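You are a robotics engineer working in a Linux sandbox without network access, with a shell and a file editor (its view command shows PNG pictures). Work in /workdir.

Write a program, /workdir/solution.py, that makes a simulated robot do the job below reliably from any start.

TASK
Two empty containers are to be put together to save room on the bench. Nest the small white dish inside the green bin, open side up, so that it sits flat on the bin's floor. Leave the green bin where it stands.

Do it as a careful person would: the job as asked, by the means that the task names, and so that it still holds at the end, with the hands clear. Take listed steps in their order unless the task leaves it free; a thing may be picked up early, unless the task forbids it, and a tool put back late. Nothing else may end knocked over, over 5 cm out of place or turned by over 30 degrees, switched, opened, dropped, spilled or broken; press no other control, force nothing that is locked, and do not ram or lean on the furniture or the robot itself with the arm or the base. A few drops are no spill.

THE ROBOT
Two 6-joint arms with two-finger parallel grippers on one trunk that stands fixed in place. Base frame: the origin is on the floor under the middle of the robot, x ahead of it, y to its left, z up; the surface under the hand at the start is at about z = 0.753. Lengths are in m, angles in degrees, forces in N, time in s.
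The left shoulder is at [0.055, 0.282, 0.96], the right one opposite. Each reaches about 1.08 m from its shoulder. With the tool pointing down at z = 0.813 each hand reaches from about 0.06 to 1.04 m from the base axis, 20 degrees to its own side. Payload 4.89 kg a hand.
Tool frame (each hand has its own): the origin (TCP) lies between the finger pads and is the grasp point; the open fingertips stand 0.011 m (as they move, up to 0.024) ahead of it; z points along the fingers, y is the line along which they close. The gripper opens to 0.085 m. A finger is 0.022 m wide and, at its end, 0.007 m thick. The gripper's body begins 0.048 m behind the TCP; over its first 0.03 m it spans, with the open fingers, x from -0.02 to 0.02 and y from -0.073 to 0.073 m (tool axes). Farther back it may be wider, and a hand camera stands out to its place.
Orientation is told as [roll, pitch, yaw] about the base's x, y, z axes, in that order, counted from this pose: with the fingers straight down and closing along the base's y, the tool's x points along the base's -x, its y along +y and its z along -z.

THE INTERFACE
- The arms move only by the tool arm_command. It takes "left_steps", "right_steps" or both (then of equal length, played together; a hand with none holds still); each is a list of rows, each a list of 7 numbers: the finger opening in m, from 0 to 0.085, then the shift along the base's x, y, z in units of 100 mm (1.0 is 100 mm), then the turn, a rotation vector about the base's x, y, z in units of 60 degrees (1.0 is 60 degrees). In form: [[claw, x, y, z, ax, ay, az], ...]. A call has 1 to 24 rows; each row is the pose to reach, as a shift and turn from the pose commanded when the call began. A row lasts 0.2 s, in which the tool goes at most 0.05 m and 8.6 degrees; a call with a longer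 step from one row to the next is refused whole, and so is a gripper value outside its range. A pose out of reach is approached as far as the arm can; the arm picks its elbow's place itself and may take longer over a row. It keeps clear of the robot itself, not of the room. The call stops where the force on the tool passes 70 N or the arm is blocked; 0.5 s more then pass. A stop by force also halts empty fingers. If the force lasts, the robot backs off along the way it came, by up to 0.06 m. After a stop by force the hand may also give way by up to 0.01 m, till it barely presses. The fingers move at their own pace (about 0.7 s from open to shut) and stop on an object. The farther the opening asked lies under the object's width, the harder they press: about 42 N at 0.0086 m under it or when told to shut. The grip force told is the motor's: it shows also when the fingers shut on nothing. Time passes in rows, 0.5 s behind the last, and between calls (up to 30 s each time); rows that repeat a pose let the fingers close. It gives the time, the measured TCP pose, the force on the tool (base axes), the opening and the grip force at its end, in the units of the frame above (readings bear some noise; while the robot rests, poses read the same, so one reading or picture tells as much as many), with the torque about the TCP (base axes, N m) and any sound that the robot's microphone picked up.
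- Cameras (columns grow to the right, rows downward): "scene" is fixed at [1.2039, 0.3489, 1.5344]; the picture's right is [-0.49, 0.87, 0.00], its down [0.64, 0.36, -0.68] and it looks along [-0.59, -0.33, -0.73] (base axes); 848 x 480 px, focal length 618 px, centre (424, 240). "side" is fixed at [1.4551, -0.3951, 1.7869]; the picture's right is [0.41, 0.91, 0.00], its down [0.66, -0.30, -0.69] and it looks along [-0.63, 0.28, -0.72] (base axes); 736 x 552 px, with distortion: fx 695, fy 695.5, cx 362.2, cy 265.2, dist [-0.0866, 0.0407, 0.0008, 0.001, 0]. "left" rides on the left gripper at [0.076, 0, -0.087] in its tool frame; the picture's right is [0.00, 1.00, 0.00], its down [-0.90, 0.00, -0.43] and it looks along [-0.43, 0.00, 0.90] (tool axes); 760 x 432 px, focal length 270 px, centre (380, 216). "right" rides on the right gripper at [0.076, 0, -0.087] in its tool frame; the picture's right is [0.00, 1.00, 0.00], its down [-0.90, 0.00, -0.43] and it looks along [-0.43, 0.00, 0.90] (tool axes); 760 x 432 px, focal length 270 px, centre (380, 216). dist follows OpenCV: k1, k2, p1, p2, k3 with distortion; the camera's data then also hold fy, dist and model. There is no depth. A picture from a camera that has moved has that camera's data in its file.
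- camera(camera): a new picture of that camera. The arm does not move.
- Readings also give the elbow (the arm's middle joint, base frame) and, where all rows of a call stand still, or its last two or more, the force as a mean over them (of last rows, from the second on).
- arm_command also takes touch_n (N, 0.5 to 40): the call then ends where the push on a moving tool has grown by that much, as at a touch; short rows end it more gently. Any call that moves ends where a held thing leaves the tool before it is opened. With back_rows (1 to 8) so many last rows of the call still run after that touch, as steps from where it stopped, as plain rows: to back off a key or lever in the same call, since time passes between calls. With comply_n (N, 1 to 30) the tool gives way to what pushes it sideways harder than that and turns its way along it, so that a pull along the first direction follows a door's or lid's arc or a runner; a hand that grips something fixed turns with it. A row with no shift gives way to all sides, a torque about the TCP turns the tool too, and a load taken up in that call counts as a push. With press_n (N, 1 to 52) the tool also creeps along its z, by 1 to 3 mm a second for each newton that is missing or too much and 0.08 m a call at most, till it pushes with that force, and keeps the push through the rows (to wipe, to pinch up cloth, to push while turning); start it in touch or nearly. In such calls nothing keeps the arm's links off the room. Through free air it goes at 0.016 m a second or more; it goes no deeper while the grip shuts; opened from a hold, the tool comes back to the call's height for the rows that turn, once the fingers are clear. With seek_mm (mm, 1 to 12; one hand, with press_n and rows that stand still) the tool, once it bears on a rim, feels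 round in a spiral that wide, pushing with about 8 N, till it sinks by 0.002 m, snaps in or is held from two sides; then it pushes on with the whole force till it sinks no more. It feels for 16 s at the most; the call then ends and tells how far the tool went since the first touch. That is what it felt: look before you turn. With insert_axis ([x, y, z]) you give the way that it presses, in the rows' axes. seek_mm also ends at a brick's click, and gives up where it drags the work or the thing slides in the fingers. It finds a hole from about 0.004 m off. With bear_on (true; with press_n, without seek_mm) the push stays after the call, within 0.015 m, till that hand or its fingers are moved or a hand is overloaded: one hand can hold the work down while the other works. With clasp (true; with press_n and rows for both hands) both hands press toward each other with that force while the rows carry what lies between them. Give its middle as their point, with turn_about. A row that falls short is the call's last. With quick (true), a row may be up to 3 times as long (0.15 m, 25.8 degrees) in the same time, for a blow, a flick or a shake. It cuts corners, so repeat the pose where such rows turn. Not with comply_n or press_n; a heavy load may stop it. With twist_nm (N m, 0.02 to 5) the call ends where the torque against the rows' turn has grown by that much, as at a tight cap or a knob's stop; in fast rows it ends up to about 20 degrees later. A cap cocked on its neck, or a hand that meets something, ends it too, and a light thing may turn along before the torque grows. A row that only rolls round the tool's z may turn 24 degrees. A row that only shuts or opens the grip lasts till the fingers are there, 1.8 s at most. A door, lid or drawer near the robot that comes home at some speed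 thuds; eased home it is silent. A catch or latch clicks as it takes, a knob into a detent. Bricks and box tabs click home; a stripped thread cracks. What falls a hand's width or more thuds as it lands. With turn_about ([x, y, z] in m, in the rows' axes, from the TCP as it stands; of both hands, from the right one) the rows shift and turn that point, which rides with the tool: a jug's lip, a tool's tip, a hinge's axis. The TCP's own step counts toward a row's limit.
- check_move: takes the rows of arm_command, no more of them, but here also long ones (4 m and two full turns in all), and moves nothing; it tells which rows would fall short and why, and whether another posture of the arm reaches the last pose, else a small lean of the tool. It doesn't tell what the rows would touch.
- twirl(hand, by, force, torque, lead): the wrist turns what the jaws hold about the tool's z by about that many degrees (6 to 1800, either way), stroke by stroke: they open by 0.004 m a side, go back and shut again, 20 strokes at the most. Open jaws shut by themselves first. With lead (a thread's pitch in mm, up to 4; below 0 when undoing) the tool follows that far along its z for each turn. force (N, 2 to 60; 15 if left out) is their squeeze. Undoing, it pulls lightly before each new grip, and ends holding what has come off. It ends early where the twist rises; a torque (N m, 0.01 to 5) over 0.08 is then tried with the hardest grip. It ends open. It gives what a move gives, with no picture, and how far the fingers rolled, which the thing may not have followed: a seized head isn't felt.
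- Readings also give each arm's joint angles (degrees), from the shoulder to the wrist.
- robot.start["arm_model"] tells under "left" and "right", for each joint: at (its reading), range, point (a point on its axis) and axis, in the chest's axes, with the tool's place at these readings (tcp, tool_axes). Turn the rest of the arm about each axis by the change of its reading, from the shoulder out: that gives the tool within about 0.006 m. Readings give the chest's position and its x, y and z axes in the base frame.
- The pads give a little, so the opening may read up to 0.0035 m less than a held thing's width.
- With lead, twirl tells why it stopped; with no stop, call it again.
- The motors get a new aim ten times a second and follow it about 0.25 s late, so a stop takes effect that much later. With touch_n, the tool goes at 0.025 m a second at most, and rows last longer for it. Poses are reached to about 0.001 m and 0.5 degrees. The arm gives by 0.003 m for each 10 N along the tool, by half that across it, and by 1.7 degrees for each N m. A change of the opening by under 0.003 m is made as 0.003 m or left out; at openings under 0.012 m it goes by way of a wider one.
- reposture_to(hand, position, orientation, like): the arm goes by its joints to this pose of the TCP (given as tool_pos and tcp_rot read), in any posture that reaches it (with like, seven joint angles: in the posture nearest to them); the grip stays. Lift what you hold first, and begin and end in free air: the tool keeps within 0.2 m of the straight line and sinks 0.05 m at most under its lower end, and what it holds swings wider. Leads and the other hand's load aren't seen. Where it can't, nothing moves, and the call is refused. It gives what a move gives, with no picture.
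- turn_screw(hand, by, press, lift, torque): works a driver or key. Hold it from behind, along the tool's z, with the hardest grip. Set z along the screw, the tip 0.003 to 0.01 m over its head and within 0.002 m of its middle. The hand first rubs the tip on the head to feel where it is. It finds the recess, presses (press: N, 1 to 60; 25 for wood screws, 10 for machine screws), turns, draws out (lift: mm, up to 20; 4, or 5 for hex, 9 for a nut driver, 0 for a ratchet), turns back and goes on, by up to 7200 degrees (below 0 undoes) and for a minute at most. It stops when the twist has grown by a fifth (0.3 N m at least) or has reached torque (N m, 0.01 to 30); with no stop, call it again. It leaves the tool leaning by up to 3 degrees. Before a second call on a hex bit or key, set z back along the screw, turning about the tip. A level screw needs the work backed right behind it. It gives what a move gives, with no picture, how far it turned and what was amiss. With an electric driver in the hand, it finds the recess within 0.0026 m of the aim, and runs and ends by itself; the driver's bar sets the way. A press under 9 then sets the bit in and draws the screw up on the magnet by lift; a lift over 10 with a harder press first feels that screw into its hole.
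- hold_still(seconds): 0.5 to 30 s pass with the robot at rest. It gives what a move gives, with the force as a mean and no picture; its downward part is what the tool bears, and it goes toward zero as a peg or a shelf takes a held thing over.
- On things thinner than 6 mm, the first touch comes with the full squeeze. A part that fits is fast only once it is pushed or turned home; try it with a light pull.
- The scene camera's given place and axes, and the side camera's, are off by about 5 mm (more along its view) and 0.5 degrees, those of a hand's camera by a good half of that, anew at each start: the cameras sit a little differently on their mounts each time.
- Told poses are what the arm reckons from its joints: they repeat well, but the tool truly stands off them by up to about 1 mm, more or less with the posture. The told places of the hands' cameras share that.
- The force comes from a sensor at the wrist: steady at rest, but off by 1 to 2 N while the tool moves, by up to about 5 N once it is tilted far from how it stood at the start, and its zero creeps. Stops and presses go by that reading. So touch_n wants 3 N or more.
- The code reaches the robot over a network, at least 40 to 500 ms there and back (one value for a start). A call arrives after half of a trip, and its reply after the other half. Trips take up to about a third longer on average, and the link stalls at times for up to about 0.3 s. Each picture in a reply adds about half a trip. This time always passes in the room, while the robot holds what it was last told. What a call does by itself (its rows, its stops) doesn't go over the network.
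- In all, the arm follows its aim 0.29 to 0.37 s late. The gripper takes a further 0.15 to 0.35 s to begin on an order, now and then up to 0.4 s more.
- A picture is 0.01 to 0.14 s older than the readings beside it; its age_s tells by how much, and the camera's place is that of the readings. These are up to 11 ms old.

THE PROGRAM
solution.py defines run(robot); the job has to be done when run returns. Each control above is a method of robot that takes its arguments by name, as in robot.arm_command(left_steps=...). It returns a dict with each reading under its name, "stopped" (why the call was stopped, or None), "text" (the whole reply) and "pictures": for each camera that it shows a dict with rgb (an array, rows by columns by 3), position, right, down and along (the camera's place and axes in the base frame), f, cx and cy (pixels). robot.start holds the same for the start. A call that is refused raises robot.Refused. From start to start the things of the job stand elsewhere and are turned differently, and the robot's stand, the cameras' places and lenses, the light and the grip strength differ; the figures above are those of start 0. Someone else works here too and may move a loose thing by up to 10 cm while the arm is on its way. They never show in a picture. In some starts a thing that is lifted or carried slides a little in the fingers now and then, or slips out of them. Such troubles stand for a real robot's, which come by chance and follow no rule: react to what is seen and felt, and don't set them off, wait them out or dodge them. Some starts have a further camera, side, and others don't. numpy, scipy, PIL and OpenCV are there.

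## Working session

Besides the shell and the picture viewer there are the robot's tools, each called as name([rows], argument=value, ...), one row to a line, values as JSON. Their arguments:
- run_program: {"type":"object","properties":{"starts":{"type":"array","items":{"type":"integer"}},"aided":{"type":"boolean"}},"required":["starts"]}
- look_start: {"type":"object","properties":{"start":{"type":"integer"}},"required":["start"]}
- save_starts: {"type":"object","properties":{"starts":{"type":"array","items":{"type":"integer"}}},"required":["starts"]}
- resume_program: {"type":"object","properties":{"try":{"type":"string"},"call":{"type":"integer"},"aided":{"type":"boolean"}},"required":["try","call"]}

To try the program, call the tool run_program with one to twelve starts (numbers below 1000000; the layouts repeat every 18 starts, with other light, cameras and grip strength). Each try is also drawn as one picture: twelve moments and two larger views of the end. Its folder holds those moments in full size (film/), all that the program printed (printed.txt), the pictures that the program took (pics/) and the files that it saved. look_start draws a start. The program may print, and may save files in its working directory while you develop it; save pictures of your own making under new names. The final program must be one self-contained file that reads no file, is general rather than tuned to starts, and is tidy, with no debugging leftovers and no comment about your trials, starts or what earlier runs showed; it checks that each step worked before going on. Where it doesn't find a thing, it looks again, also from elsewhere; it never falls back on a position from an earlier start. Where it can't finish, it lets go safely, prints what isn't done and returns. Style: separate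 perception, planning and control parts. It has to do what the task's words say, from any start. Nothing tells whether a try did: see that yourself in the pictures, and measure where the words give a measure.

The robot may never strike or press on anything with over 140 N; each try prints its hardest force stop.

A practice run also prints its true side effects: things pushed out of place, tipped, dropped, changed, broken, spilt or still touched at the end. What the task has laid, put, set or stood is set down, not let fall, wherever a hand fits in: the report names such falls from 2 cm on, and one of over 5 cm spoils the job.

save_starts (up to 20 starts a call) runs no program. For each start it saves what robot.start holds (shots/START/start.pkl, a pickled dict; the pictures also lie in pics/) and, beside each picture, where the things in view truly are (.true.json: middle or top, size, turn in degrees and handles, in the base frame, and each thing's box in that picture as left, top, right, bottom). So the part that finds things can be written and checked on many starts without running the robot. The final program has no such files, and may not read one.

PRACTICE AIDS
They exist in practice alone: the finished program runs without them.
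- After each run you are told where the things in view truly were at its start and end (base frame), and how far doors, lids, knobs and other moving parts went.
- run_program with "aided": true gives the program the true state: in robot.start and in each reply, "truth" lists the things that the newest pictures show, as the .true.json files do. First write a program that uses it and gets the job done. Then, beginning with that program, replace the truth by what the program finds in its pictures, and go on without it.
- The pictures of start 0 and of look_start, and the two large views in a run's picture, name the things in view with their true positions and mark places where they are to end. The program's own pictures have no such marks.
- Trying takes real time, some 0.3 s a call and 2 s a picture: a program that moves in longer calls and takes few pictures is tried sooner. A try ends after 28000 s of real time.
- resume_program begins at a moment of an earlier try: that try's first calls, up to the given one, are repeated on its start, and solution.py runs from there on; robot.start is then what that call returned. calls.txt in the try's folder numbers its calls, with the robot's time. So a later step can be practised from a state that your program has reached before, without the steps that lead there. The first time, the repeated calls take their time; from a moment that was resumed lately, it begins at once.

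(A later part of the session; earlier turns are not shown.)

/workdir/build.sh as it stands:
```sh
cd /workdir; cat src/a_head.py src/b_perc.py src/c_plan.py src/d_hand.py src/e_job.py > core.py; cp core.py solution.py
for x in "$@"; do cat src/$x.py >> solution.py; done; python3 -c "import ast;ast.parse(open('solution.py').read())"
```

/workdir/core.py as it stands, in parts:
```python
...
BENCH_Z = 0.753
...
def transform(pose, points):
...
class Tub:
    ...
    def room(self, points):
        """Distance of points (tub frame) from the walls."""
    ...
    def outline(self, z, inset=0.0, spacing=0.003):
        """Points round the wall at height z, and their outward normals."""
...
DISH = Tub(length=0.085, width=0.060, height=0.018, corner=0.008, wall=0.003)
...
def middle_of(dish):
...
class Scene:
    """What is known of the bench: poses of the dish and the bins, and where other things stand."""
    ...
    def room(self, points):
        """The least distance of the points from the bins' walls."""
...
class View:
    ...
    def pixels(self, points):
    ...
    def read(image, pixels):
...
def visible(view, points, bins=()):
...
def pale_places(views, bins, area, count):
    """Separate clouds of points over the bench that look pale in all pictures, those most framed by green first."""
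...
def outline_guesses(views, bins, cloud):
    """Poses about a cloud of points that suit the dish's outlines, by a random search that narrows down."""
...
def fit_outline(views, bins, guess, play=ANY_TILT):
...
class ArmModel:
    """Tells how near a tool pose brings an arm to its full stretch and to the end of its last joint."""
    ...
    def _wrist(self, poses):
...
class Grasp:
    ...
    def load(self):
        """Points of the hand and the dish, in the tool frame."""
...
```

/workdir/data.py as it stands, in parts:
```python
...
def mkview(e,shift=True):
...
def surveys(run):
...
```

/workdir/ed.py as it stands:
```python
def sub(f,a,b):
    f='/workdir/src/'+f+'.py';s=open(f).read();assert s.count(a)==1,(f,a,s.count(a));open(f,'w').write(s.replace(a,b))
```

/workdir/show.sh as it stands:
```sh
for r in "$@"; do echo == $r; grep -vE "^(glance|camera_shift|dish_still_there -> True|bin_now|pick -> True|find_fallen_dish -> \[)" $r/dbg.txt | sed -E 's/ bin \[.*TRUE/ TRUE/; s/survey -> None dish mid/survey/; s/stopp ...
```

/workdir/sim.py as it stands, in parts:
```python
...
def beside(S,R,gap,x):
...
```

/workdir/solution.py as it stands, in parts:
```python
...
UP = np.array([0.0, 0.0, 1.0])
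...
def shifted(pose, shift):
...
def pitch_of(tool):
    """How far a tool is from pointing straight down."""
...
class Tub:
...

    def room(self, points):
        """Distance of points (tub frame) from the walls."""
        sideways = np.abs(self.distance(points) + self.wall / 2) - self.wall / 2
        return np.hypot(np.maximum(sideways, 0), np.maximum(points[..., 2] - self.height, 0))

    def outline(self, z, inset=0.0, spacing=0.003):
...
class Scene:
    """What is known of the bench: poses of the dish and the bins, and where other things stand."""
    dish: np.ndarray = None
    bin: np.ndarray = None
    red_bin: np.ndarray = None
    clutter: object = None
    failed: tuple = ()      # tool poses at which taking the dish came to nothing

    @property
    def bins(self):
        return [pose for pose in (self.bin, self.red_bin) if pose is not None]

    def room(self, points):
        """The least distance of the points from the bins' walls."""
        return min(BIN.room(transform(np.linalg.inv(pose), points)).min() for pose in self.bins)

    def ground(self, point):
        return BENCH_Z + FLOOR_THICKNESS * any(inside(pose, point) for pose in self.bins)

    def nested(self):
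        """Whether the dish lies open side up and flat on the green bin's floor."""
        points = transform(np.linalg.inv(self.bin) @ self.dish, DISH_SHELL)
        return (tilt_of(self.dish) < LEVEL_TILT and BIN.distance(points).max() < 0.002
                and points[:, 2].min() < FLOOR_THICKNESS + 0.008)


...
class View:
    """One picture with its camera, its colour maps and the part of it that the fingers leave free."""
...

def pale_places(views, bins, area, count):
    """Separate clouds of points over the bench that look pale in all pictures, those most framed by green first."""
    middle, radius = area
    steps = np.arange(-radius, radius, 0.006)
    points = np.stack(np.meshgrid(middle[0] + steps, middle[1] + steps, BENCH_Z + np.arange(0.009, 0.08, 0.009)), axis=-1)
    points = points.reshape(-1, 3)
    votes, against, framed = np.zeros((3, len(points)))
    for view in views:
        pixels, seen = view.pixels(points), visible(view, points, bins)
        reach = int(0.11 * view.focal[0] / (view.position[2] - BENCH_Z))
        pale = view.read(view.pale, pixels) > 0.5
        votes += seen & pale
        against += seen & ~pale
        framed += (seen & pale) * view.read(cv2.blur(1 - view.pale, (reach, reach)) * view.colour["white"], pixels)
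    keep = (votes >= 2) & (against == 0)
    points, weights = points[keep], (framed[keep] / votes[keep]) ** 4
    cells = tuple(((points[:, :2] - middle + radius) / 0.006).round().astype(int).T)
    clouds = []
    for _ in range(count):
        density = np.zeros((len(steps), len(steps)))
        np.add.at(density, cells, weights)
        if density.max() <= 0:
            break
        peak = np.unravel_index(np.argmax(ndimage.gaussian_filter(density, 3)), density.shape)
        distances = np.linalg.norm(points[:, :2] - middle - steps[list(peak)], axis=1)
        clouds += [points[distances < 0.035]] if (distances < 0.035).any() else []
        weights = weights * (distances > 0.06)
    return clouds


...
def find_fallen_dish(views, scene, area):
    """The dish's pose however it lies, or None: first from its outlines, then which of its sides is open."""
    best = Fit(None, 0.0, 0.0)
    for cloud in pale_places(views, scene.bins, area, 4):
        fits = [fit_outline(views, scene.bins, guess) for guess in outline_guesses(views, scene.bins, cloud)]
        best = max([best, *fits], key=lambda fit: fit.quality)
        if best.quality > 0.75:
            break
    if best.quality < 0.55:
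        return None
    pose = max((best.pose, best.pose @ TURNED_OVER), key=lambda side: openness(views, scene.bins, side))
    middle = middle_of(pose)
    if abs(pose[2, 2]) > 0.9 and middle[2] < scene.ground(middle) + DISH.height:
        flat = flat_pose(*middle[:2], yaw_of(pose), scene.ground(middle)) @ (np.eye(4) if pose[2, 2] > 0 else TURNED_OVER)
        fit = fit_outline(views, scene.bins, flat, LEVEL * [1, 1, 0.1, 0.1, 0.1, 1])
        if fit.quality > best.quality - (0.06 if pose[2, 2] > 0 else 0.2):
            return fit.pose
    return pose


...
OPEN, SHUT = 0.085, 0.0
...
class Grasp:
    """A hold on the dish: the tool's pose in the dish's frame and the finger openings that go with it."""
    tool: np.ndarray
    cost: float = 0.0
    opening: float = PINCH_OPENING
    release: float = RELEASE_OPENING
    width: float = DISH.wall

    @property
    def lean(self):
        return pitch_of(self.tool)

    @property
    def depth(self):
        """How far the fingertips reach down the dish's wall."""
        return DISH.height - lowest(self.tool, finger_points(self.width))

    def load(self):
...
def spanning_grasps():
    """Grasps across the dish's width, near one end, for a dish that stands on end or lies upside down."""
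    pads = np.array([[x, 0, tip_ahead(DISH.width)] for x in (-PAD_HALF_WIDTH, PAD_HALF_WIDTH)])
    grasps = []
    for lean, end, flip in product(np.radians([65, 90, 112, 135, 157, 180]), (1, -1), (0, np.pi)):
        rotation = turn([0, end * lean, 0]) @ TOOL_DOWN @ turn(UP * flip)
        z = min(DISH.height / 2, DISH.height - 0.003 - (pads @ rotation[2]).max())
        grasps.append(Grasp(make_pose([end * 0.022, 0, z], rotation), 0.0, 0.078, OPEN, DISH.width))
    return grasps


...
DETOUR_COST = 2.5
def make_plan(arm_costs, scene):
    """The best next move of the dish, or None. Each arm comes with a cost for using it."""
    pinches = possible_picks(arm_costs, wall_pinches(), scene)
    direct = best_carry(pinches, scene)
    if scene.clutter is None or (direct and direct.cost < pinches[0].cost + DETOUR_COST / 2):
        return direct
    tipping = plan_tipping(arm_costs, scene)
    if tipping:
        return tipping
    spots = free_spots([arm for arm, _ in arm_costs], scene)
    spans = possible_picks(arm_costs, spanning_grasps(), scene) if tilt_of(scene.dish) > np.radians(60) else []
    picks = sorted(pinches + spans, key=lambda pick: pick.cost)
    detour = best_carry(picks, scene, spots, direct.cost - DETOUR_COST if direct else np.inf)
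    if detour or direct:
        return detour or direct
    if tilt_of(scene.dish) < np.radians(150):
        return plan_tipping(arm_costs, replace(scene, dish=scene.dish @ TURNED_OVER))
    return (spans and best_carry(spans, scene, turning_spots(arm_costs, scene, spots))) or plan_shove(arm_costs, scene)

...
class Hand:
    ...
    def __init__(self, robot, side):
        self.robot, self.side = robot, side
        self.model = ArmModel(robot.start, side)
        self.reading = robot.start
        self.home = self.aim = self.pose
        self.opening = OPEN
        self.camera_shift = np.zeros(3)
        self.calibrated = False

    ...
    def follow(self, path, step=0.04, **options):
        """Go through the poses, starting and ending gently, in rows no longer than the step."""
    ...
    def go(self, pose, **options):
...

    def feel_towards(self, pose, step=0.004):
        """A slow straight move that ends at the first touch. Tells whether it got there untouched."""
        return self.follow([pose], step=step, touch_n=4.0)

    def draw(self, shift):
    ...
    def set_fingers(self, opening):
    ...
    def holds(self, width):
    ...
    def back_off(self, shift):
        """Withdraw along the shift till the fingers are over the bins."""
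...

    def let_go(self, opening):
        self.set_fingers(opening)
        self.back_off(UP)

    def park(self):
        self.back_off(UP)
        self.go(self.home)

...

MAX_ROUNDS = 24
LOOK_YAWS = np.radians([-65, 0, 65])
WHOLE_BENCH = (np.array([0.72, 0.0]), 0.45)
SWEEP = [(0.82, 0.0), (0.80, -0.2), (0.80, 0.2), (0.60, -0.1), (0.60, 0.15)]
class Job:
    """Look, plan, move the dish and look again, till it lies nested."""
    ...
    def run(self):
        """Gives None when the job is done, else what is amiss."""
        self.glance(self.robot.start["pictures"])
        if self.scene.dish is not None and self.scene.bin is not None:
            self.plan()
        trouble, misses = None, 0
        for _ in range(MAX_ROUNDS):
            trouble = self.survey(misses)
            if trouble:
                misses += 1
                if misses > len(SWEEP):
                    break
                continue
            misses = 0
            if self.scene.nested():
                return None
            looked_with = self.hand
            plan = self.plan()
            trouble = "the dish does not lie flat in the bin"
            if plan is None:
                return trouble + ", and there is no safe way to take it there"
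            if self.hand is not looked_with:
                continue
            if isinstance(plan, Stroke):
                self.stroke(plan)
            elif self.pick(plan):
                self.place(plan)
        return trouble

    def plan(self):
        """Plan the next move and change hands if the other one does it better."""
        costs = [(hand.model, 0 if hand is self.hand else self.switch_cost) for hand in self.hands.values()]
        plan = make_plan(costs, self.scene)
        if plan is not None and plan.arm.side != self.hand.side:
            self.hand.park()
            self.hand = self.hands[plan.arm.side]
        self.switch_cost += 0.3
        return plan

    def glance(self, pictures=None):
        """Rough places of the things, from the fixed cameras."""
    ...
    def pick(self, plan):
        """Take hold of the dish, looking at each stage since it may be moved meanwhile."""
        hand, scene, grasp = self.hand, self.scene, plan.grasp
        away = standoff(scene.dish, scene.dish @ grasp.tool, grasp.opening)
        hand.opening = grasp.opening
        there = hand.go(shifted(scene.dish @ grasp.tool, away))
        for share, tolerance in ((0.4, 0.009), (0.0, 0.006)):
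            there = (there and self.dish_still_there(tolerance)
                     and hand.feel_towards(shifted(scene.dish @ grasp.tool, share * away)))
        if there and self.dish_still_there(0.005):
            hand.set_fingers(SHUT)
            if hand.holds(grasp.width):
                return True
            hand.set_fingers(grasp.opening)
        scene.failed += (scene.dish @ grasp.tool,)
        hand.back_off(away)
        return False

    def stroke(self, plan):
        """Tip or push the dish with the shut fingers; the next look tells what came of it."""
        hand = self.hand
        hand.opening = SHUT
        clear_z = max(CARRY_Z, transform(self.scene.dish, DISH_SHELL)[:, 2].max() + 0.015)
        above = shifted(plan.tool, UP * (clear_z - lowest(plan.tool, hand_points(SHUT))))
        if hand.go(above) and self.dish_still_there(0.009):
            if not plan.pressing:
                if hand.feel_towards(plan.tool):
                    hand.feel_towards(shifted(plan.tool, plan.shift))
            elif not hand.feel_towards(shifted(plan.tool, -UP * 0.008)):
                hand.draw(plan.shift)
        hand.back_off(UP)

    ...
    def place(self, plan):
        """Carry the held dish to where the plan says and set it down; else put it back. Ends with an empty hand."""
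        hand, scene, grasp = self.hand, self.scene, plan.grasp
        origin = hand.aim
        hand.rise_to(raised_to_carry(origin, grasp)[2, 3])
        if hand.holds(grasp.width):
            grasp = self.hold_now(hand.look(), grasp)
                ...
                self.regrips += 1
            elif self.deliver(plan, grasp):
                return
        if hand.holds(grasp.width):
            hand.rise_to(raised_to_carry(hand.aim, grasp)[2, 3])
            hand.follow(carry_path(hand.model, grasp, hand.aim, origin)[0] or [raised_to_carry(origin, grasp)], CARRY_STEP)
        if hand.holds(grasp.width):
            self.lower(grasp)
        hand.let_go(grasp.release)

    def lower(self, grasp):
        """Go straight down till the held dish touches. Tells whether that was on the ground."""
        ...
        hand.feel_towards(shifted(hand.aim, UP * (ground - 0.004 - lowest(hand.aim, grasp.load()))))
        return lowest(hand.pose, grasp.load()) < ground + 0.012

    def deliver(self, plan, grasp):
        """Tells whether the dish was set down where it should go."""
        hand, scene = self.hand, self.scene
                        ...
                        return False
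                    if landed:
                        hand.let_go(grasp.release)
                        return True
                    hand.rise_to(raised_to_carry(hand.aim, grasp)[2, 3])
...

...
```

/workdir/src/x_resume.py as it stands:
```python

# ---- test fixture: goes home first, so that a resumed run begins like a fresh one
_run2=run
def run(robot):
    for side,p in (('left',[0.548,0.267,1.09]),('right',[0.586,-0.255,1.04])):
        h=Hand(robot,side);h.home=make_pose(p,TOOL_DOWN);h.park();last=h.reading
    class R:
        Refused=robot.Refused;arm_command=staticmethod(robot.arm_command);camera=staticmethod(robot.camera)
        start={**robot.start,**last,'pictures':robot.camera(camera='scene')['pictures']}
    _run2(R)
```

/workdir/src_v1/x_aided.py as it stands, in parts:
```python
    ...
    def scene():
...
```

View /workdir/pics/a.png

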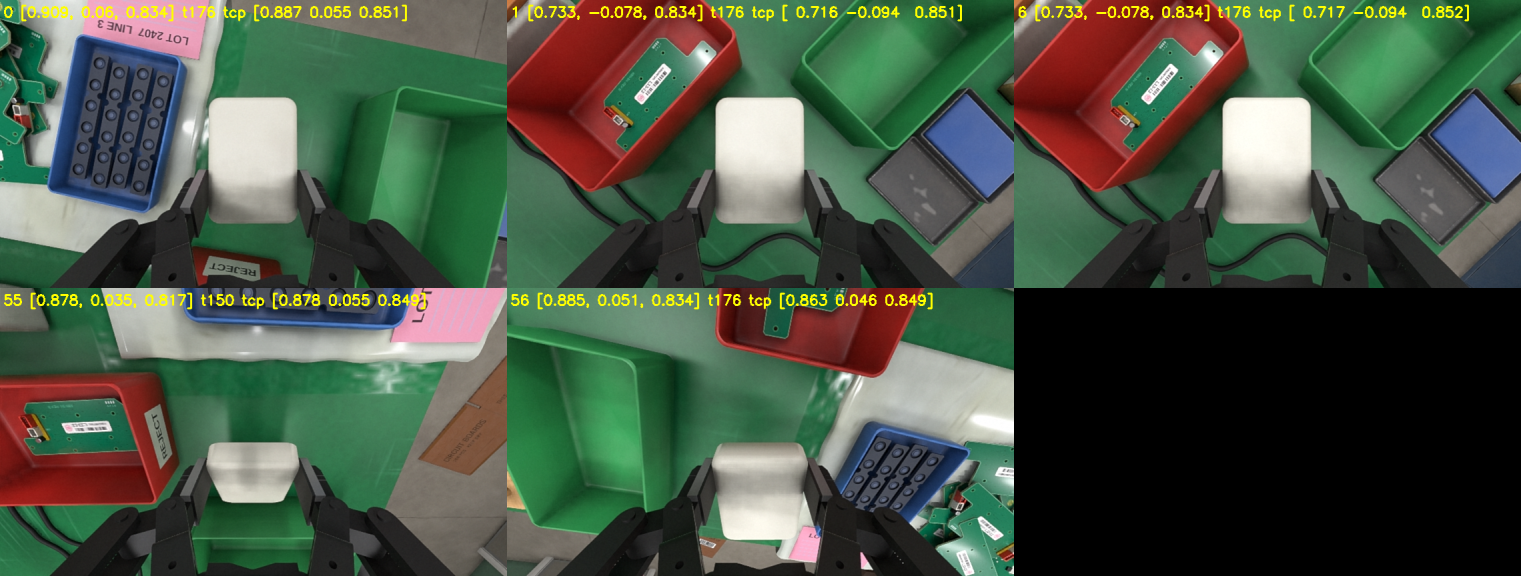

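```bash
cd /workdir && cat > t15.py <<'E'
from t10 import *
SC=pickle.load(open('scenes.pkl','rb'))
def white(vs,S,pose):
    out=[]
    for v in vs:
        P=transform(pose,np.vstack([DISH.outline(z,i,.005)[0] for z in(.002,.016) for i in (.003,.008)]));s=visible(v,P,S.bins)
        if s.sum()>10: out.append((v.read(v.pale,v.pixels(P[s])).mean(),v.read(v.colour['white'],v.pixels(P[s])).mean(),np.percentile(np.exp(v.read(v.brightness['white'],v.pixels(P[s]))),85)))
    return np.round(np.mean(out,axis=0),2) if out else None
for run in sys.argv[1:]:
    seen=set()
    for k,(es,sc) in enumerate(surveys(run)):
        if len(es)<5 or sc['scene'][1] is None: continue
        key=tuple(np.round(sc['scene'][0][:2,3]/.03))+(es[0]['cam'],)
        if key in seen: continue
        seen.add(key)
        S=Scene(*sc['scene']);vs=[mkview(e) for e in es];area=(np.mean([e['tool'][:2,3] for e in es],axis=0),.36);cl=SC[int(run.split('start')[1])%18][2]
        for cloud in pale_places(vs,S.bins,area,4):
            f=max([fit_outline(vs,S.bins,g) for g in outline_guesses(vs,S.bins,cloud)],key=lambda f:f.quality);m=middle_of(f.pose)
            ok=np.linalg.norm(m-sc['truth']['screw dish']['centre'])<.012 or np.linalg.norm(m[:2]-[.723,-.091])<.01
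            if f.quality>.35 or ok: print(run,k,'TRUE ' if ok else 'false',np.round(m,2),f'q {f.quality:.2f} seen {f.seen:.2f}',white(vs,S,f.pose),f'room {cl.room(np.array([[*m[:2],BENCH_Z]])):.3f}',flush=True)
E
(timeout 570 python3 t15.py 013_start3 015_start9 014_start7 008_start1 008_start5 008_start6 009_start0 > /tmp/s1.txt & timeout 570 python3 t15.py 009_start11 009_start14 009_start17 009_start2 009_start4 009_start5 009_start6 009_start8 > /tmp/s2.txt; wait); cat /tmp/s1.txt /tmp/s2.txt | sort -k3,3 -s
```

```text
013_start3 0 TRUE  [0.91 0.02 0.76] q 0.80 seen 1.00 [  0.98   0.98 258.85] room 0.110
013_start3 1 TRUE  [0.91 0.02 0.76] q 0.98 seen 1.00 [  1.     1.   246.72] room 0.110
013_start3 2 TRUE  [0.92 0.02 0.76] q 0.98 seen 1.00 [  1.     1.   255.67] room 0.108
013_start3 4 TRUE  [0.91 0.06 0.76] q 0.97 seen 1.00 [  1.    1.  255.3] room 0.066
013_start3 12 TRUE  [0.88 0.05 0.76] q 0.94 seen 1.00 [  1.     1.   251.25] room 0.075
013_start3 16 TRUE  [ 0.72 -0.09  0.76] q 1.00 seen 1.00 [  1.     1.   245.54] room 0.132
015_start9 0 TRUE  [ 0.96 -0.02  0.79] q 0.96 seen 1.00 [  0.96   0.92 196.33] room 0.057
015_start9 1 TRUE  [ 0.96 -0.02  0.8 ] q 0.97 seen 1.00 [  1.     0.98 177.62] room 0.057
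014_start7 0 TRUE  [0.8  0.03 0.78] q 0.82 seen 1.00 [  0.91   0.83 204.33] room 0.148
014_start7 1 TRUE  [0.8  0.03 0.78] q 0.91 seen 1.00 [  0.94   0.84 204.84] room 0.148
008_start1 1 TRUE  [ 0.92 -0.07  0.78] q 0.88 seen 1.00 [  0.9    0.82 249.67] room 0.144
008_start5 6 TRUE  [0.79 0.04 0.79] q 0.88 seen 1.00 [  1.     0.99 188.32] room 0.023
008_start6 1 TRUE  [ 0.84 -0.15  0.79] q 0.98 seen 1.00 [  1.     0.99 170.07] room 0.106
009_start0 6 TRUE  [ 0.8  -0.03  0.78] q 0.97 seen 1.00 [  1.     0.98 163.81] room 0.151
009_start11 2 TRUE  [ 0.8  -0.02  0.78] q 0.98 seen 1.00 [  0.99   0.98 195.24] room 0.149
009_start14 4 TRUE  [ 0.85 -0.02  0.78] q 0.82 seen 1.00 [  0.88   0.82 252.18] room 0.147
009_start17 1 TRUE  [0.87 0.02 0.78] q 0.97 seen 1.00 [  0.99   0.98 188.59] room 0.094
009_start2 10 TRUE  [ 0.9  -0.06  0.78] q 0.98 seen 1.00 [  0.99   0.99 205.63] room 0.117
009_start4 4 TRUE  [ 0.78 -0.01  0.78] q 0.98 seen 1.00 [  1.     0.98 180.38] room 0.139
009_start5 6 TRUE  [0.82 0.03 0.78] q 0.90 seen 1.00 [  0.95   0.82 242.64] room 0.030
009_start6 1 TRUE  [ 0.9  -0.07  0.79] q 0.95 seen 1.00 [  0.97   0.95 211.29] room 0.064
009_start8 4 TRUE  [ 0.9  -0.01  0.79] q 0.97 seen 1.00 [  0.96   0.94 218.85] room 0.122
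013_start3 0 false [ 1.04 -0.02  0.8 ] q 0.44 seen 1.00 [  0.94   0.9  150.81] room 0.035
013_start3 0 false [0.7 0.2 0.8] q 0.85 seen 1.00 [  0.99   0.98 220.86] room 0.002
013_start3 0 false [0.71 0.03 0.81] q 0.40 seen 1.00 [  0.31   0.3  220.1 ] room 0.113
013_start3 1 false [1.06 0.01 0.79] q 0.37 seen 1.00 [  0.98   0.98 134.97] room 0.014
013_start3 1 false [ 0.82 -0.23  0.77] q 0.67 seen 1.00 [  0.99   0.9  101.81] room 0.000
013_start3 2 false [ 1.03 -0.01  0.8 ] q 0.40 seen 1.00 [  0.97   0.96 144.68] room 0.036
013_start3 2 false [0.7  0.21 0.79] q 0.53 seen 1.00 [  0.88   0.86 212.15] room 0.002
013_start3 4 false [0.95 0.34 0.79] q 0.47 seen 1.00 [  0.44   0.42 237.92] room 0.000
013_start3 4 false [1.06 0.01 0.79] q 0.35 seen 1.00 [  0.98   0.98 142.25] room 0.014
013_start3 4 false [ 0.82 -0.22  0.78] q 0.67 seen 1.00 [  0.99   0.87 108.68] room 0.000
013_start3 12 false [ 1.04 -0.01  0.8 ] q 0.36 seen 1.00 [  0.98   0.96 139.09] room 0.035
013_start3 12 false [ 0.82 -0.22  0.78] q 0.62 seen 1.00 [  0.99   0.86 106.14] room 0.000
013_start3 13 false [1.04 0.01 0.78] q 0.47 seen 1.00 [  0.97   0.92 137.96] room 0.026
013_start3 13 false [0.7  0.21 0.78] q 0.51 seen 1.00 [  0.93   0.85 193.44] room 0.000
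013_start3 13 false [ 0.82 -0.23  0.77] q 0.66 seen 1.00 [  0.99   0.93 102.78] room 0.000
013_start3 14 false [ 1.03 -0.03  0.79] q 0.51 seen 1.00 [  0.88   0.88 145.41] room 0.040
013_start3 14 false [ 0.82 -0.23  0.77] q 0.83 seen 1.00 [  0.96   0.94 104.96] room 0.000
013_start3 14 false [0.66 0.21 0.79] q 0.69 seen 1.00 [  1.     0.95 166.69] room 0.000
013_start3 14 false [ 1.05 -0.05  0.78] q 0.51 seen 1.00 [  0.81   0.8  143.48] room 0.025
013_start3 16 false [ 1.04 -0.06  0.79] q 0.40 seen 1.00 [  0.91   0.88 140.96] room 0.032
013_start3 16 false [ 0.82 -0.23  0.78] q 0.76 seen 1.00 [  1.     0.91 109.09] room 0.000
013_start3 16 false [0.85 0.12 0.77] q 0.42 seen 1.00 [  0.87   0.86 218.66] room 0.005
015_start9 0 false [0.89 0.12 0.77] q 0.55 seen 1.00 [  0.9    0.89 174.81] room 0.005
015_start9 0 false [ 0.99 -0.2   0.81] q 0.46 seen 1.00 [  0.99   0.97 112.17] room 0.028
015_start9 0 false [0.76 0.09 0.84] q 0.39 seen 1.00 [  0.94   0.93 206.9 ] room 0.034
015_start9 1 false [0.81 0.44 0.81] q 0.58 seen 1.00 [  1.     1.   202.12] room 0.000
014_start7 0 false [0.8  0.17 0.77] q 0.46 seen 1.00 [  0.86   0.85 175.89] room 0.011
014_start7 0 false [0.95 0.03 0.78] q 0.42 seen 1.00 [  1.     0.99 118.87] room 0.018
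014_start7 0 false [ 0.95 -0.13  0.78] q 0.45 seen 1.00 [  1.     0.99 118.85] room 0.018
014_start7 1 false [0.6  0.09 0.8 ] q 0.49 seen 1.00 [  0.26   0.25 161.74] room 0.103
014_start7 1 false [ 0.95 -0.14  0.78] q 0.45 seen 1.00 [  1.     0.99 116.03] room 0.017
014_start7 1 false [0.78 0.3  0.79] q 0.49 seen 1.00 [  0.76   0.71 157.58] room 0.000
008_start1 1 false [0.7  0.15 0.78] q 0.71 seen 1.00 [  0.99   0.97 193.95] room 0.000
008_start1 1 false [ 0.69 -0.01  0.79] q 0.39 seen 1.00 [  0.45   0.44 188.  ] room 0.096
008_start1 1 false [ 1.05 -0.07  0.78] q 0.43 seen 1.00 [  0.98   0.95 141.5 ] room 0.019
008_start5 6 false [0.7  0.36 0.81] q 0.51 seen 1.00 [  1.     1.   209.27] room 0.000
008_start5 6 false [0.6  0.09 0.8 ] q 0.38 seen 1.00 [  0.26   0.24 165.37] room 0.111
008_start6 1 false [0.78 0.21 0.8 ] q 0.52 seen 1.00 [  0.79   0.77 183.93] room 0.000
008_start6 1 false [0.7  0.11 0.77] q 0.44 seen 1.00 [  0.99   0.99 193.86] room 0.000
009_start0 6 false [0.65 0.2  0.79] q 0.52 seen 1.00 [  0.91   0.85 164.14] room 0.004
009_start11 2 false [0.6  0.04 0.8 ] q 0.42 seen 1.00 [  0.18   0.17 134.91] room 0.109
009_start11 2 false [0.76 0.3  0.79] q 0.48 seen 1.00 [  0.57   0.51 168.2 ] room 0.000
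009_start14 4 false [ 1.   -0.02  0.8 ] q 0.38 seen 1.00 [  0.82   0.88 148.5 ] room 0.022
009_start14 4 false [0.86 0.27 0.78] q 0.55 seen 1.00 [  0.74   0.7  217.02] room 0.000
009_start17 1 false [0.8  0.26 0.78] q 0.46 seen 1.00 [  0.73   0.69 176.43] room 0.000
009_start17 1 false [0.7  0.16 0.77] q 0.40 seen 1.00 [  0.99   0.99 199.48] room 0.000
009_start17 1 false [0.84 0.13 0.78] q 0.43 seen 1.00 [  0.84   0.82 170.16] room 0.000
009_start2 10 false [0.85 0.23 0.77] q 0.60 seen 1.00 [  0.78   0.76 179.47] room 0.000
009_start2 10 false [0.86 0.07 0.79] q 0.40 seen 1.00 [  0.89   0.82 177.42] room 0.006
009_start2 10 false [0.76 0.1  0.79] q 0.39 seen 0.98 [  0.98   0.98 205.87] room 0.000
009_start4 4 false [0.61 0.04 0.8 ] q 0.52 seen 1.00 [  0.25   0.23 151.18] room 0.108
009_start4 4 false [0.6  0.2  0.79] q 0.66 seen 1.00 [  1.     0.98 154.54] room 0.008
009_start4 4 false [0.71 0.3  0.79] q 0.36 seen 1.00 [  0.95   0.95 198.6 ] room 0.000
009_start5 6 false [0.59 0.1  0.79] q 0.39 seen 1.00 [  0.19   0.18 159.42] room 0.103
009_start5 6 false [0.71 0.34 0.79] q 0.39 seen 1.00 [  0.91   0.86 238.39] room 0.000
009_start5 6 false [ 0.95 -0.1   0.79] q 0.46 seen 1.00 [  0.99   0.97 134.66] room 0.015
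009_start6 1 false [0.8  0.22 0.78] q 0.51 seen 1.00 [  0.79   0.76 185.72] room 0.000
009_start6 1 false [0.7  0.11 0.77] q 0.43 seen 1.00 [  0.99   0.99 196.7 ] room 0.000
009_start8 4 false [0.84 0.27 0.78] q 0.52 seen 1.00 [  0.72   0.67 198.75] room 0.000
009_start8 4 false [1.   0.01 0.8 ] q 0.40 seen 1.00 [  0.99   0.98 140.54] room 0.017
009_start8 4 false [ 0.99 -0.2   0.8 ] q 0.45 seen 1.00 [  0.98   0.96 135.21] room 0.022
```

```bash
cd /workdir && python3 - <<'E'
from ed import sub
# perception
sub('b_perc','''def pale_places(views, bins, area, count):
    """Separate clouds of points over the bench that look pale in all pictures, those most framed by green first."""''','''def pale_places(views, scene, area, count):
    """Separate clouds of points over once bare bench that now look pale in all pictures, those most framed by green first."""''')
sub('b_perc','''    points = points.reshape(-1, 3)
    votes,''','''    points = points.reshape(-1, 3)
    points = points[scene.was_bare(points)]
    votes,''')
sub('b_perc','''        pixels, seen = view.pixels(points), visible(view, points, bins)
        reach''','''        pixels, seen = view.pixels(points), visible(view, points, scene.bins)
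        reach''')
sub('b_perc','''    for cloud in pale_places(views, scene.bins, area, 4):
        fits = [fit_outline(views, scene.bins, guess) for guess in outline_guesses(views, scene.bins, cloud)]
        best = max([best, *fits], key=lambda fit: fit.quality)
        if best.quality > 0.75:
            break
    if best.quality < 0.55:
        return None
''','''    for cloud in pale_places(views, scene, area, 4):
        fits = [fit_outline(views, scene.bins, guess) for guess in outline_guesses(views, scene.bins, cloud)]
        best = max([best, *(fit for fit in fits if scene.was_bare(middle_of(fit.pose)))], key=lambda fit: fit.quality)
        if best.quality > 0.85:
            break
    if best.quality < (0.88 if scene.clutter is None else 0.68):
        return None
''')
sub('b_perc','''    def room(self, points):
        cells = (points[:, :2] - self.origin) / self.CELL
        return min(np.hypot(View.read(self.distances[name], cells), np.maximum(points[:, 2] - BENCH_Z - height, 0)).min()
                   for name, height in self.HEIGHTS.items())
''','''    def beside(self, points, colour="white"):
        """Sideways distance of the points from things of that colour or, for white, from any thing."""
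        return View.read(self.distances[colour], (np.atleast_2d(points)[:, :2] - self.origin) / self.CELL)

    def room(self, points):
        return min(np.hypot(self.beside(points, colour), np.maximum(points[:, 2] - BENCH_Z - height, 0)).min()
                   for colour, height in self.HEIGHTS.items())
''')
sub('a_head','''    failed: tuple = ()      # tool poses at which taking the dish came to nothing
''','''    failed: tuple = ()      # tool poses at which taking the dish came to nothing
    detours: int = 0        # how often the dish was laid down on the way
''')
sub('a_head','''    def ground(self, point):''','''    def was_bare(self, points):
        """Which points lie over bench that was bare when the dish was last found."""
        return np.full(len(np.atleast_2d(points)), True) if self.clutter is None else self.clutter.beside(points) > 0.01

    def ground(self, point):''')
# planning
sub('c_plan','direct.cost - DETOUR_COST if direct else np.inf)','direct.cost - DETOUR_COST * (1 + scene.detours) if direct else np.inf)')
sub('c_plan','''    width: float = DISH.wall

''','''    width: float = DISH.wall
    sag: float = 0.012      # how much lower than it seems the dish may hang

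''')
sub('c_plan','0.0, 0.078, OPEN, DISH.width))','0.0, 0.078, OPEN, DISH.width, 0.04))')
# control
sub('d_hand','''        self.home = self.aim = self.pose
''','''        self.aim = self.pose
        self.aside = shifted(self.aim, [-0.03, np.sign(self.model.base[1]) * 0.15, 0])
''')
sub('d_hand','self.go(self.home)','self.go(self.aside)')
sub('d_hand','''    def feel_towards(self, pose, step=0.004):
        """A slow straight move that ends at the first touch. Tells whether it got there untouched."""
        return self.follow([pose], step=step, touch_n=4.0)
''','''    def feel_towards(self, pose, force=4.0):
        """A slow straight move that ends where it meets that force. Tells whether it got there."""
        return self.follow([pose], step=0.004, touch_n=force)
''')
sub('e_job','''            self.plan()
        trouble, misses''','''            self.plan()
        for hand in self.hands.values():
            if hand is not self.hand:
                hand.park()
        trouble, misses''')
sub('e_job','''                self.place(plan)
        return trouble''','''                self.place(plan)
            self.switch_cost = SWITCH_COST
        return trouble''')
sub('e_job','self.switch_cost += 0.3','self.switch_cost += SWITCH_COST')
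sub('e_job','MAX_ROUNDS = 24\n','MAX_ROUNDS = 24\nSWITCH_COST = 0.3\n')
sub('e_job','''        there = hand.go(shifted(scene.dish @ grasp.tool, away))
''','''        guard = {"touch_n": 12.0} if pitch_of(scene.dish @ grasp.tool) > np.radians(40) else {}
        there = hand.go(shifted(scene.dish @ grasp.tool, away), **guard)
''')
sub('e_job','hand.feel_towards(shifted(plan.tool, plan.shift))','hand.feel_towards(shifted(plan.tool, plan.shift), force=12.0)')
sub('e_job','''            elif self.deliver(plan, grasp):
                return
        if hand.holds(grasp.width):
            hand.rise_to''','''            elif self.deliver(plan, grasp):
                scene.detours += plan.spots is not None
                self.release(grasp)
                return
            elif hand.holds(grasp.width):
                scene.failed += (origin,)
        if hand.holds(grasp.width):
            hand.rise_to''')
sub('e_job','''        hand.let_go(grasp.release)

    def lower''','''        self.release(grasp)

    def release(self, grasp):
        """Open the fingers, withdraw, and note where to look for the dish next."""
        self.scene.dish = self.hand.aim @ np.linalg.inv(grasp.tool)
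        self.hand.set_fingers(grasp.release)
        self.hand.back_off(UP)

    def lower''')
sub('e_job','< ground + 0.012','< ground + grasp.sag')
sub('e_job','''                    if landed:
                        hand.let_go(grasp.release)
                        return True''','''                    if landed:
                        return True''')
sub('e_job','"""Tells whether the dish was set down where it should go."""','"""Tells whether the held dish came to rest where it should go."""')
sub('d_hand','''    def let_go(self, opening):
        self.set_fingers(opening)
        self.back_off(UP)

''','')
s=open('src/x_resume.py').read().replace('h.home=','h.aside=');open('src/x_resume.py','w').write(s)
E
cat >> src/x_resume.py <<'E'
import os
_jrun3=Job.run
def _seed(j):
    import sys;sys.modules['core']=type(sys)('core');sys.modules['core'].Clutter=Clutter
    j.glance(j.robot.start['pictures']);sc=pickle.load(open('/workdir/scenes.pkl','rb'))[LAYOUT]
    j.scene.clutter=sc[2];j.scene.dish,j.scene.bin,j.scene.red_bin=sc[1];j.glance=lambda *a:None
    return _jrun3(j)
Job.run=_seed
E
sh build.sh z_debug x_resume; echo "LAYOUT=3" >> solution.py
```

```text
(no output)
```

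resume_program(try="009_start3", call=44, aided=true)

```text
start 3: the program ran to its end; ended at 549 s after 151 calls; force stops 5, the hardest at 150 N; side effects: pressed on tester socket with the arm or base; picture: runs/016_start3/film.png
truly, at the start (base frame, m): screw dish middle [0.898, 0.023, 0.762], turned 112.0 degrees; green tested bin top [0.9, -0.1, 0.755], turned 90.0 degrees; tester lid middle [0.639, 0.238, 0.834], turned to -0.0 degrees (shut 0.0, open 100.0); supply mains plug middle [0.605, -0.288, 0.819], turned -180.0 degrees; tester mains plug middle [0.705, -0.288, 0.819], turned -180.0 degrees; supply mains cord middle [0.562, 0.241, 0.761]; circuit board tester middle [0.638, 0.28, 0.796], turned 90.0 degrees; test button middle [0.648, 0.355, 0.807], slid to -0.0 (shut 0.0, open 0.004); red reject bin middle [0.7, 0.055, 0.783], turned 91.0 degrees; circuit board middle [0.701, 0.056, 0.762], turned -177.0 degrees; tester power switch middle [0.648, 0.393, 0.808], turned to -12.0 degrees (shut -12.0, open 12.0); tester mains cord middle [0.625, -0.077, 0.766]; ink pad middle [0.865, -0.242, 0.761], turned 90.0 degrees
truly, at the end (base frame, m): screw dish middle [0.953, -0.101, 0.766], turned -180.0 degrees; green tested bin top [0.933, -0.099, 0.755], turned 90.0 degrees; green tested bin middle [0.933, -0.099, 0.783], turned 90.0 degrees; ink pad middle [0.865, -0.242, 0.761], turned 90.0 degrees; inspection stamp middle [1.0, -0.235, 0.792], turned -180.0 degrees; tester mains plug middle [0.705, -0.288, 0.819], turned 179.0 degrees; tester power switch middle [0.648, 0.393, 0.808], turned to -12.0 degrees (shut -12.0, open 12.0); test button middle [0.648, 0.355, 0.807], slid to -0.0 (shut 0.0, open 0.004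); tester mains cord middle [0.644, -0.077, 0.766]; red reject bin middle [0.708, 0.074, 0.783], turned 83.0 degrees; tester lid middle [0.639, 0.238, 0.834], turned to -0.0 degrees (shut 0.0, open 100.0); circuit board middle [0.709, 0.072, 0.762], turned 175.0 degrees; supply mains plug middle [0.605, -0.288, 0.819], turned 180.0 degrees; circuit board tester middle [0.638, 0.28, 0.796], turned 90.0 degrees; silicone key strip middle [0.907, 0.167, 0.768], turned 177.0 degrees; supply mains cord middle [0.562, 0.241, 0.761]
truly, parts that move: tester lid turns from 0 (shut) to 100 (open) degrees: -0 at the start, -0 to -0 on the way, -0 at the end; test button slides from 0 (shut) to 4 (open) mm: -0 at the start, -0 to -0 on the way, -0 at the end; tester power switch turns from -12 (shut) to 12 (open) degrees: -12 at the start, -12 to -12 on the way, -12 at the end; spring test pins slides from 0 (shut) to 2 (open) mm: -0 at the start, -0 to -0 on the way, -0 at the end
Done: the white dish lies flat in the green bin, open side up.
```

```bash
cd /workdir && sh show.sh runs/016_start3 | grep -v hold_now | cut -c1-190 | head -60
```

```text
== runs/016_start3
make_plan -> Carry(right end w 0.003 lean 12 cost 0.44 to bin)  (1.7s)
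survey [0.9119 0.0146 0.7619] [yaw 7 tilt 180] TRUE [0.912, 0.016, 0.762] yaw -173.0 tilt 180 (14.3s)
make_plan -> Stroke(left push shift [0.0384 0.0294 0.    ] pitch 12 cost 0.54)  (8.5s)
survey [0.9119 0.0154 0.7619] [yaw 6 tilt 180] TRUE [0.912, 0.016, 0.762] yaw -173.0 tilt 180 (15.0s)
make_plan -> Stroke(left push shift [0.0387 0.029  0.    ] pitch 12 cost 0.24)  (8.7s)
survey [0.9459 0.0235 0.762 ] [yaw 3 tilt 180] TRUE [0.912, 0.016, 0.762] yaw -173.0 tilt 180 (11.4s)
make_plan -> Stroke(left push shift [-0.0014  0.029   0.    ] pitch 27 cost 0.74)  (3.2s)
survey [0.9451 0.0475 0.762 ] [yaw 2 tilt 180] TRUE [0.946, 0.048, 0.762] yaw -178.0 tilt 180 (11.9s)
make_plan -> Carry(left side w 0.06 lean 157 cost 1.19 to SPOT over)  (6.1s)
   stop left 329.7 [0.884  0.0492 0.8033] aim [0.8851 0.0495 0.7785] gap 0.0601 [-0.1, 0.7, 0.6]  TOUCH
lower -> True  (0.0s)
deliver -> True  (0.1s)
survey [0.8837 0.032  0.7619] [yaw 91 tilt 180] TRUE [0.885, 0.027, 0.825] yaw 90.0 tilt 160 (10.3s)
make_plan -> Carry(left side w 0.06 lean 135 cost 2.76 to SPOT)  (0.4s)
   stop left 393.9 [ 0.7373 -0.075   0.8147] aim [ 0.7369 -0.0748  0.8093] gap 0.0601 [3.4, 2.0, -0.5]  TOUCH
lower -> True  (0.0s)
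deliver -> True  (0.1s)
   stop left 396.5 [ 0.7577 -0.0746  0.8039] aim [ 0.7373 -0.075   0.8147] gap 0.0799 [94.4, -33.8, 15.4]  the force on the tool passed its limit at 131 N (the readings are from after the
   stop left 398.6 [ 0.7851 -0.0789  0.804 ] aim [ 0.7577 -0.0746  0.8892] gap 0.0809 [53.4, -8.7, -6.7]  the force on the tool passed its limit at 150 N (the readings are from after the
   stop left 399.9 [ 0.7942 -0.0752  0.8041] aim [ 0.7849 -0.0583  0.978 ] gap 0.0789 [30.9, -12.3, 8.8]  the force on the tool passed its limit at 94 N (the readings are from after the 
   stop left 406.4 [ 0.8316 -0.0656  0.8294] aim [ 0.7849 -0.0583  0.978 ] gap 0.0851 [5.8, 1.1, -6.7] SHORT on: [-0.0002, -0.0, 0.9602]
chest axes: [[1.0, -0.0001, 0.0002], [0.0001, 1.0, -0.0002], [-0.0002, 0.000
   stop left 408.5 [ 0.8317 -0.065   0.8308] aim [ 0.7972 -0.0602  0.9387] gap 0.0848 [6.8, 0.4, -8.7] SHORT  25 N
chest position: [-0.0001, -0.0001, 0.9602]
chest axes: [[1.0, 0.0, 0.0], [0.0, 1.0, 0.0], [0.0, 0.
survey -> the green bin was not found dish mid [ 0.7521 -0.0604  0.7978] [yaw -135 tilt 74] TRUE [0.735, -0.09, 0.762] yaw -134.0 tilt 0 (2.7s)
   stop left 416.4 [ 0.8118 -0.0159  0.8783] aim [0.5184 0.4168 1.0898] gap 0.0792 [52.0, -2.9, -67.5]  the force on the tool passed its limit at 148 N (the readings are from after the
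   stop left 418.3 [ 0.8304 -0.0245  0.8338] aim [ 0.7849 -0.0583  0.978 ] gap 0.0828 [24.5, -0.1, -35.4]  the force on the tool passed its limit at 82 N (the readings are from after the 
   stop left 424.0 [ 0.7803 -0.0523  0.9839] aim [ 0.7849 -0.0583  0.978 ] gap 0.0851 [0.2, 0.1, -1.0] SHORT osition: [-0.0001, 0.0001, 0.9599]
chest axes: [[1.0, 0.0001, 0.0], [-0.0001, 1.0, -0.0001], [0.0, 0.000
survey [ 0.7354 -0.0913  0.762 ] [yaw 46 tilt 0] TRUE [0.736, -0.091, 0.762] yaw -134.0 tilt 0 (8.5s)
make_plan -> Carry(left side w 0.003 lean 0 cost 0.00 to SPOT)  (3.4s)
   stop left 455.5 [ 0.7566 -0.1108  0.8554] aim [ 0.7569 -0.1101  0.8558] gap 0.0 [0.5, 0.3, -0.9]  the held thing left the tool
survey [ 0.7489 -0.102   0.762 ] [yaw 45 tilt 0] TRUE [0.749, -0.101, 0.762] yaw -135.0 tilt 0 (8.3s)
make_plan -> Carry(right end w 0.003 lean 0 cost 0.97 to bin)  (2.6s)
survey [ 0.7496 -0.1031  0.762 ] [yaw 45 tilt 0] TRUE [0.749, -0.101, 0.762] yaw -135.0 tilt 0 (9.6s)
make_plan -> Carry(right end w 0.003 lean 6 cost 0.33 to bin)  (2.4s)
   stop right 533.7 [ 0.9118 -0.1035  0.7879] aim [ 0.9114 -0.1027  0.786 ] gap 0.0026 [0.2, 0.0, 0.4]  TOUCH
lower -> True  (0.0s)
deliver -> True  (0.2s)
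survey [ 0.9525 -0.1025  0.766 ] [yaw 0 tilt 0] TRUE [0.953, -0.101, 0.766] yaw -180.0 tilt 0 (8.4s)
```

View /workdir/runs/016_start3/film.png

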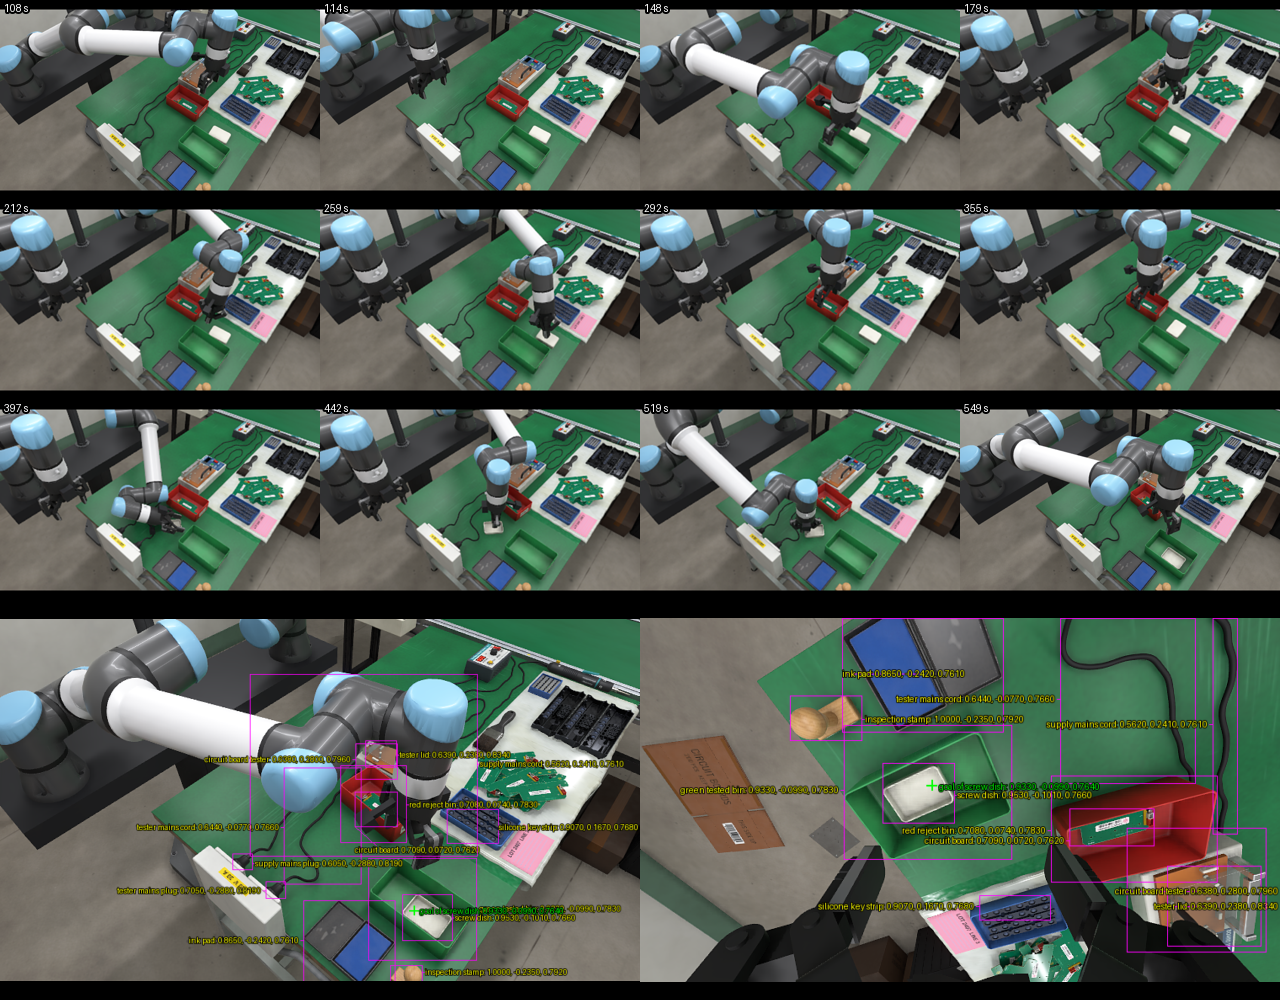

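```bash
cd /workdir && python3 - <<'E'
from t10 import *
s=pickle.load(open('shots/3/start.pkl','rb'));A=ArmModel(s,'left');print(vars(A));print(np.round(s['arm_model']['left']['point'],3),np.round(s['arm_model']['left']['axis'],2),s['arm_model']['left']['tcp'],s['arm_model']['left']['range'])
import json
seen={}
for f in glob.glob('shots/*/pics/*.true.json'):
    j=json.load(open(f))
    for t in (j if isinstance(j,list) else j.get('things',[])):
        if 'foot_top_z' in t: seen[t['name']]=(t['foot_top_z'],t.get('size'))
print(seen)
L=load('016_start3');e=[e for e in L if e['kind']=='view' and e['tag']=='deliver'];T=e[1]['tool'];T=shifted(T,[0,0,.8147-T[2,3]]);print(np.round(T,3),T[:3,3]-A.tool_length*T[:3,2],A._wrist(T)[0]+A.base)
E
ls runs/016_start3/film; grep -n "39[0-9]\.[0-9] s" runs/016_start3/calls.txt
```

```text
{'side': 'left', 'base': array([0.059832, 0.419924, 0.9599  ]), 'tool_length': np.float64(0.2420560900089744), 'wrist_length': np.float64(0.10000645600902232), 'offset': np.float64(-0.1339859614377504), 'full_stretch': np.float64(0.8170343038489944)}
[[0.06  0.42  0.   ]
 [0.024 0.287 0.   ]
 [0.024 0.287 0.   ]
 [0.101 0.402 0.423]
 [0.475 0.302 0.36 ]
 [0.442 0.18  0.36 ]
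 [0.539 0.154 0.26 ]] [[ 0.    0.   -1.  ]
 [ 0.26  0.97  0.  ]
 [ 0.    0.    0.  ]
 [ 0.26  0.97  0.  ]
 [-0.26 -0.97  0.  ]
 [ 0.97 -0.26  0.  ]
 [-0.    0.    1.  ]] [0.5388, 0.1537, 0.1182] [[-170.0, 170.0], [-95.0, 112.0], [0.0, 0.0], [2.0, 164.0], [-66.0, 273.0], [-170.0, 170.0], [-175.0, 175.0]]
{'screw dish': ([0.753, 0.771], [0.085, 0.06, 0.018]), 'supply mains plug': ([0.801, 0.837], [0.035, 0.035, 0.063]), 'tester mains plug': ([0.801, 0.837], [0.035, 0.035, 0.063]), 'circuit board tester': ([0.753, 0.839], [0.27, 0.136, 0.086]), 'red reject bin': ([0.753, 0.813], [0.11, 0.18, 0.06]), 'circuit board': ([0.758, 0.797], [0.148, 0.059, 0.011]), 'ink pad': ([0.753, 0.769], [0.11, 0.144, 0.016]), 'silicone key strip': ([0.764, 0.773], [0.131, 0.016, 0.009]), 'inspection stamp': ([0.753, 0.831], [0.062, 0.032, 0.078]), 'green tested bin': ([0.753, 0.813], [0.11, 0.18, 0.06]), 'broad dust brush': ([0.76, 0.777], [0.22, 0.051, 0.017])}
[[-0.343 -0.705  0.621  0.737]
 [-0.341  0.71   0.617 -0.075]
 [-0.875  0.    -0.483  0.815]
 [ 0.     0.     0.     1.   ]] [ 0.58663379 -0.22422011  0.93168144] [ 0.6009081  -0.05805206  0.91993607]
00_108s.png
01_114s.png
02_148s.png
03_179s.png
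04_212s.png
05_259s.png
06_292s.png
07_355s.png
08_397s.png
09_442s.png
10_519s.png
11_549s.png
135:135 392.4 s arm_command
136:136 393.9 s arm_command
137:137 396.5 s arm_command
138:138 398.6 s arm_command
139:139 399.9 s arm_command
```

```bash
cd /workdir && python3 - <<'E'
from data import *
s=pickle.load(open('shots/3/start.pkl','rb'));print(s['pictures'].keys())
import json
v=View(s['pictures']['scene']);im=s['pictures']['scene']['rgb'][:,:,::-1].copy()
a=cv2.imread('runs/016_start3/film/08_397s.png');print(a.shape,im.shape)
for z,c in((.85,(0,0,255)),(.87,(0,255,255)),(.89,(255,0,0))):
    cv2.polylines(im,[v.pixels(np.array([[.55,-.32,z],[.76,-.32,z]])).astype(np.int32)],False,c,1)
cv2.imwrite('pics/a.png',np.vstack([cv2.resize(a,(848,480)),im]))
E
```

```text
dict_keys(['scene', 'right', 'left', 'side'])
(400, 640, 3) (480, 848, 3)
```

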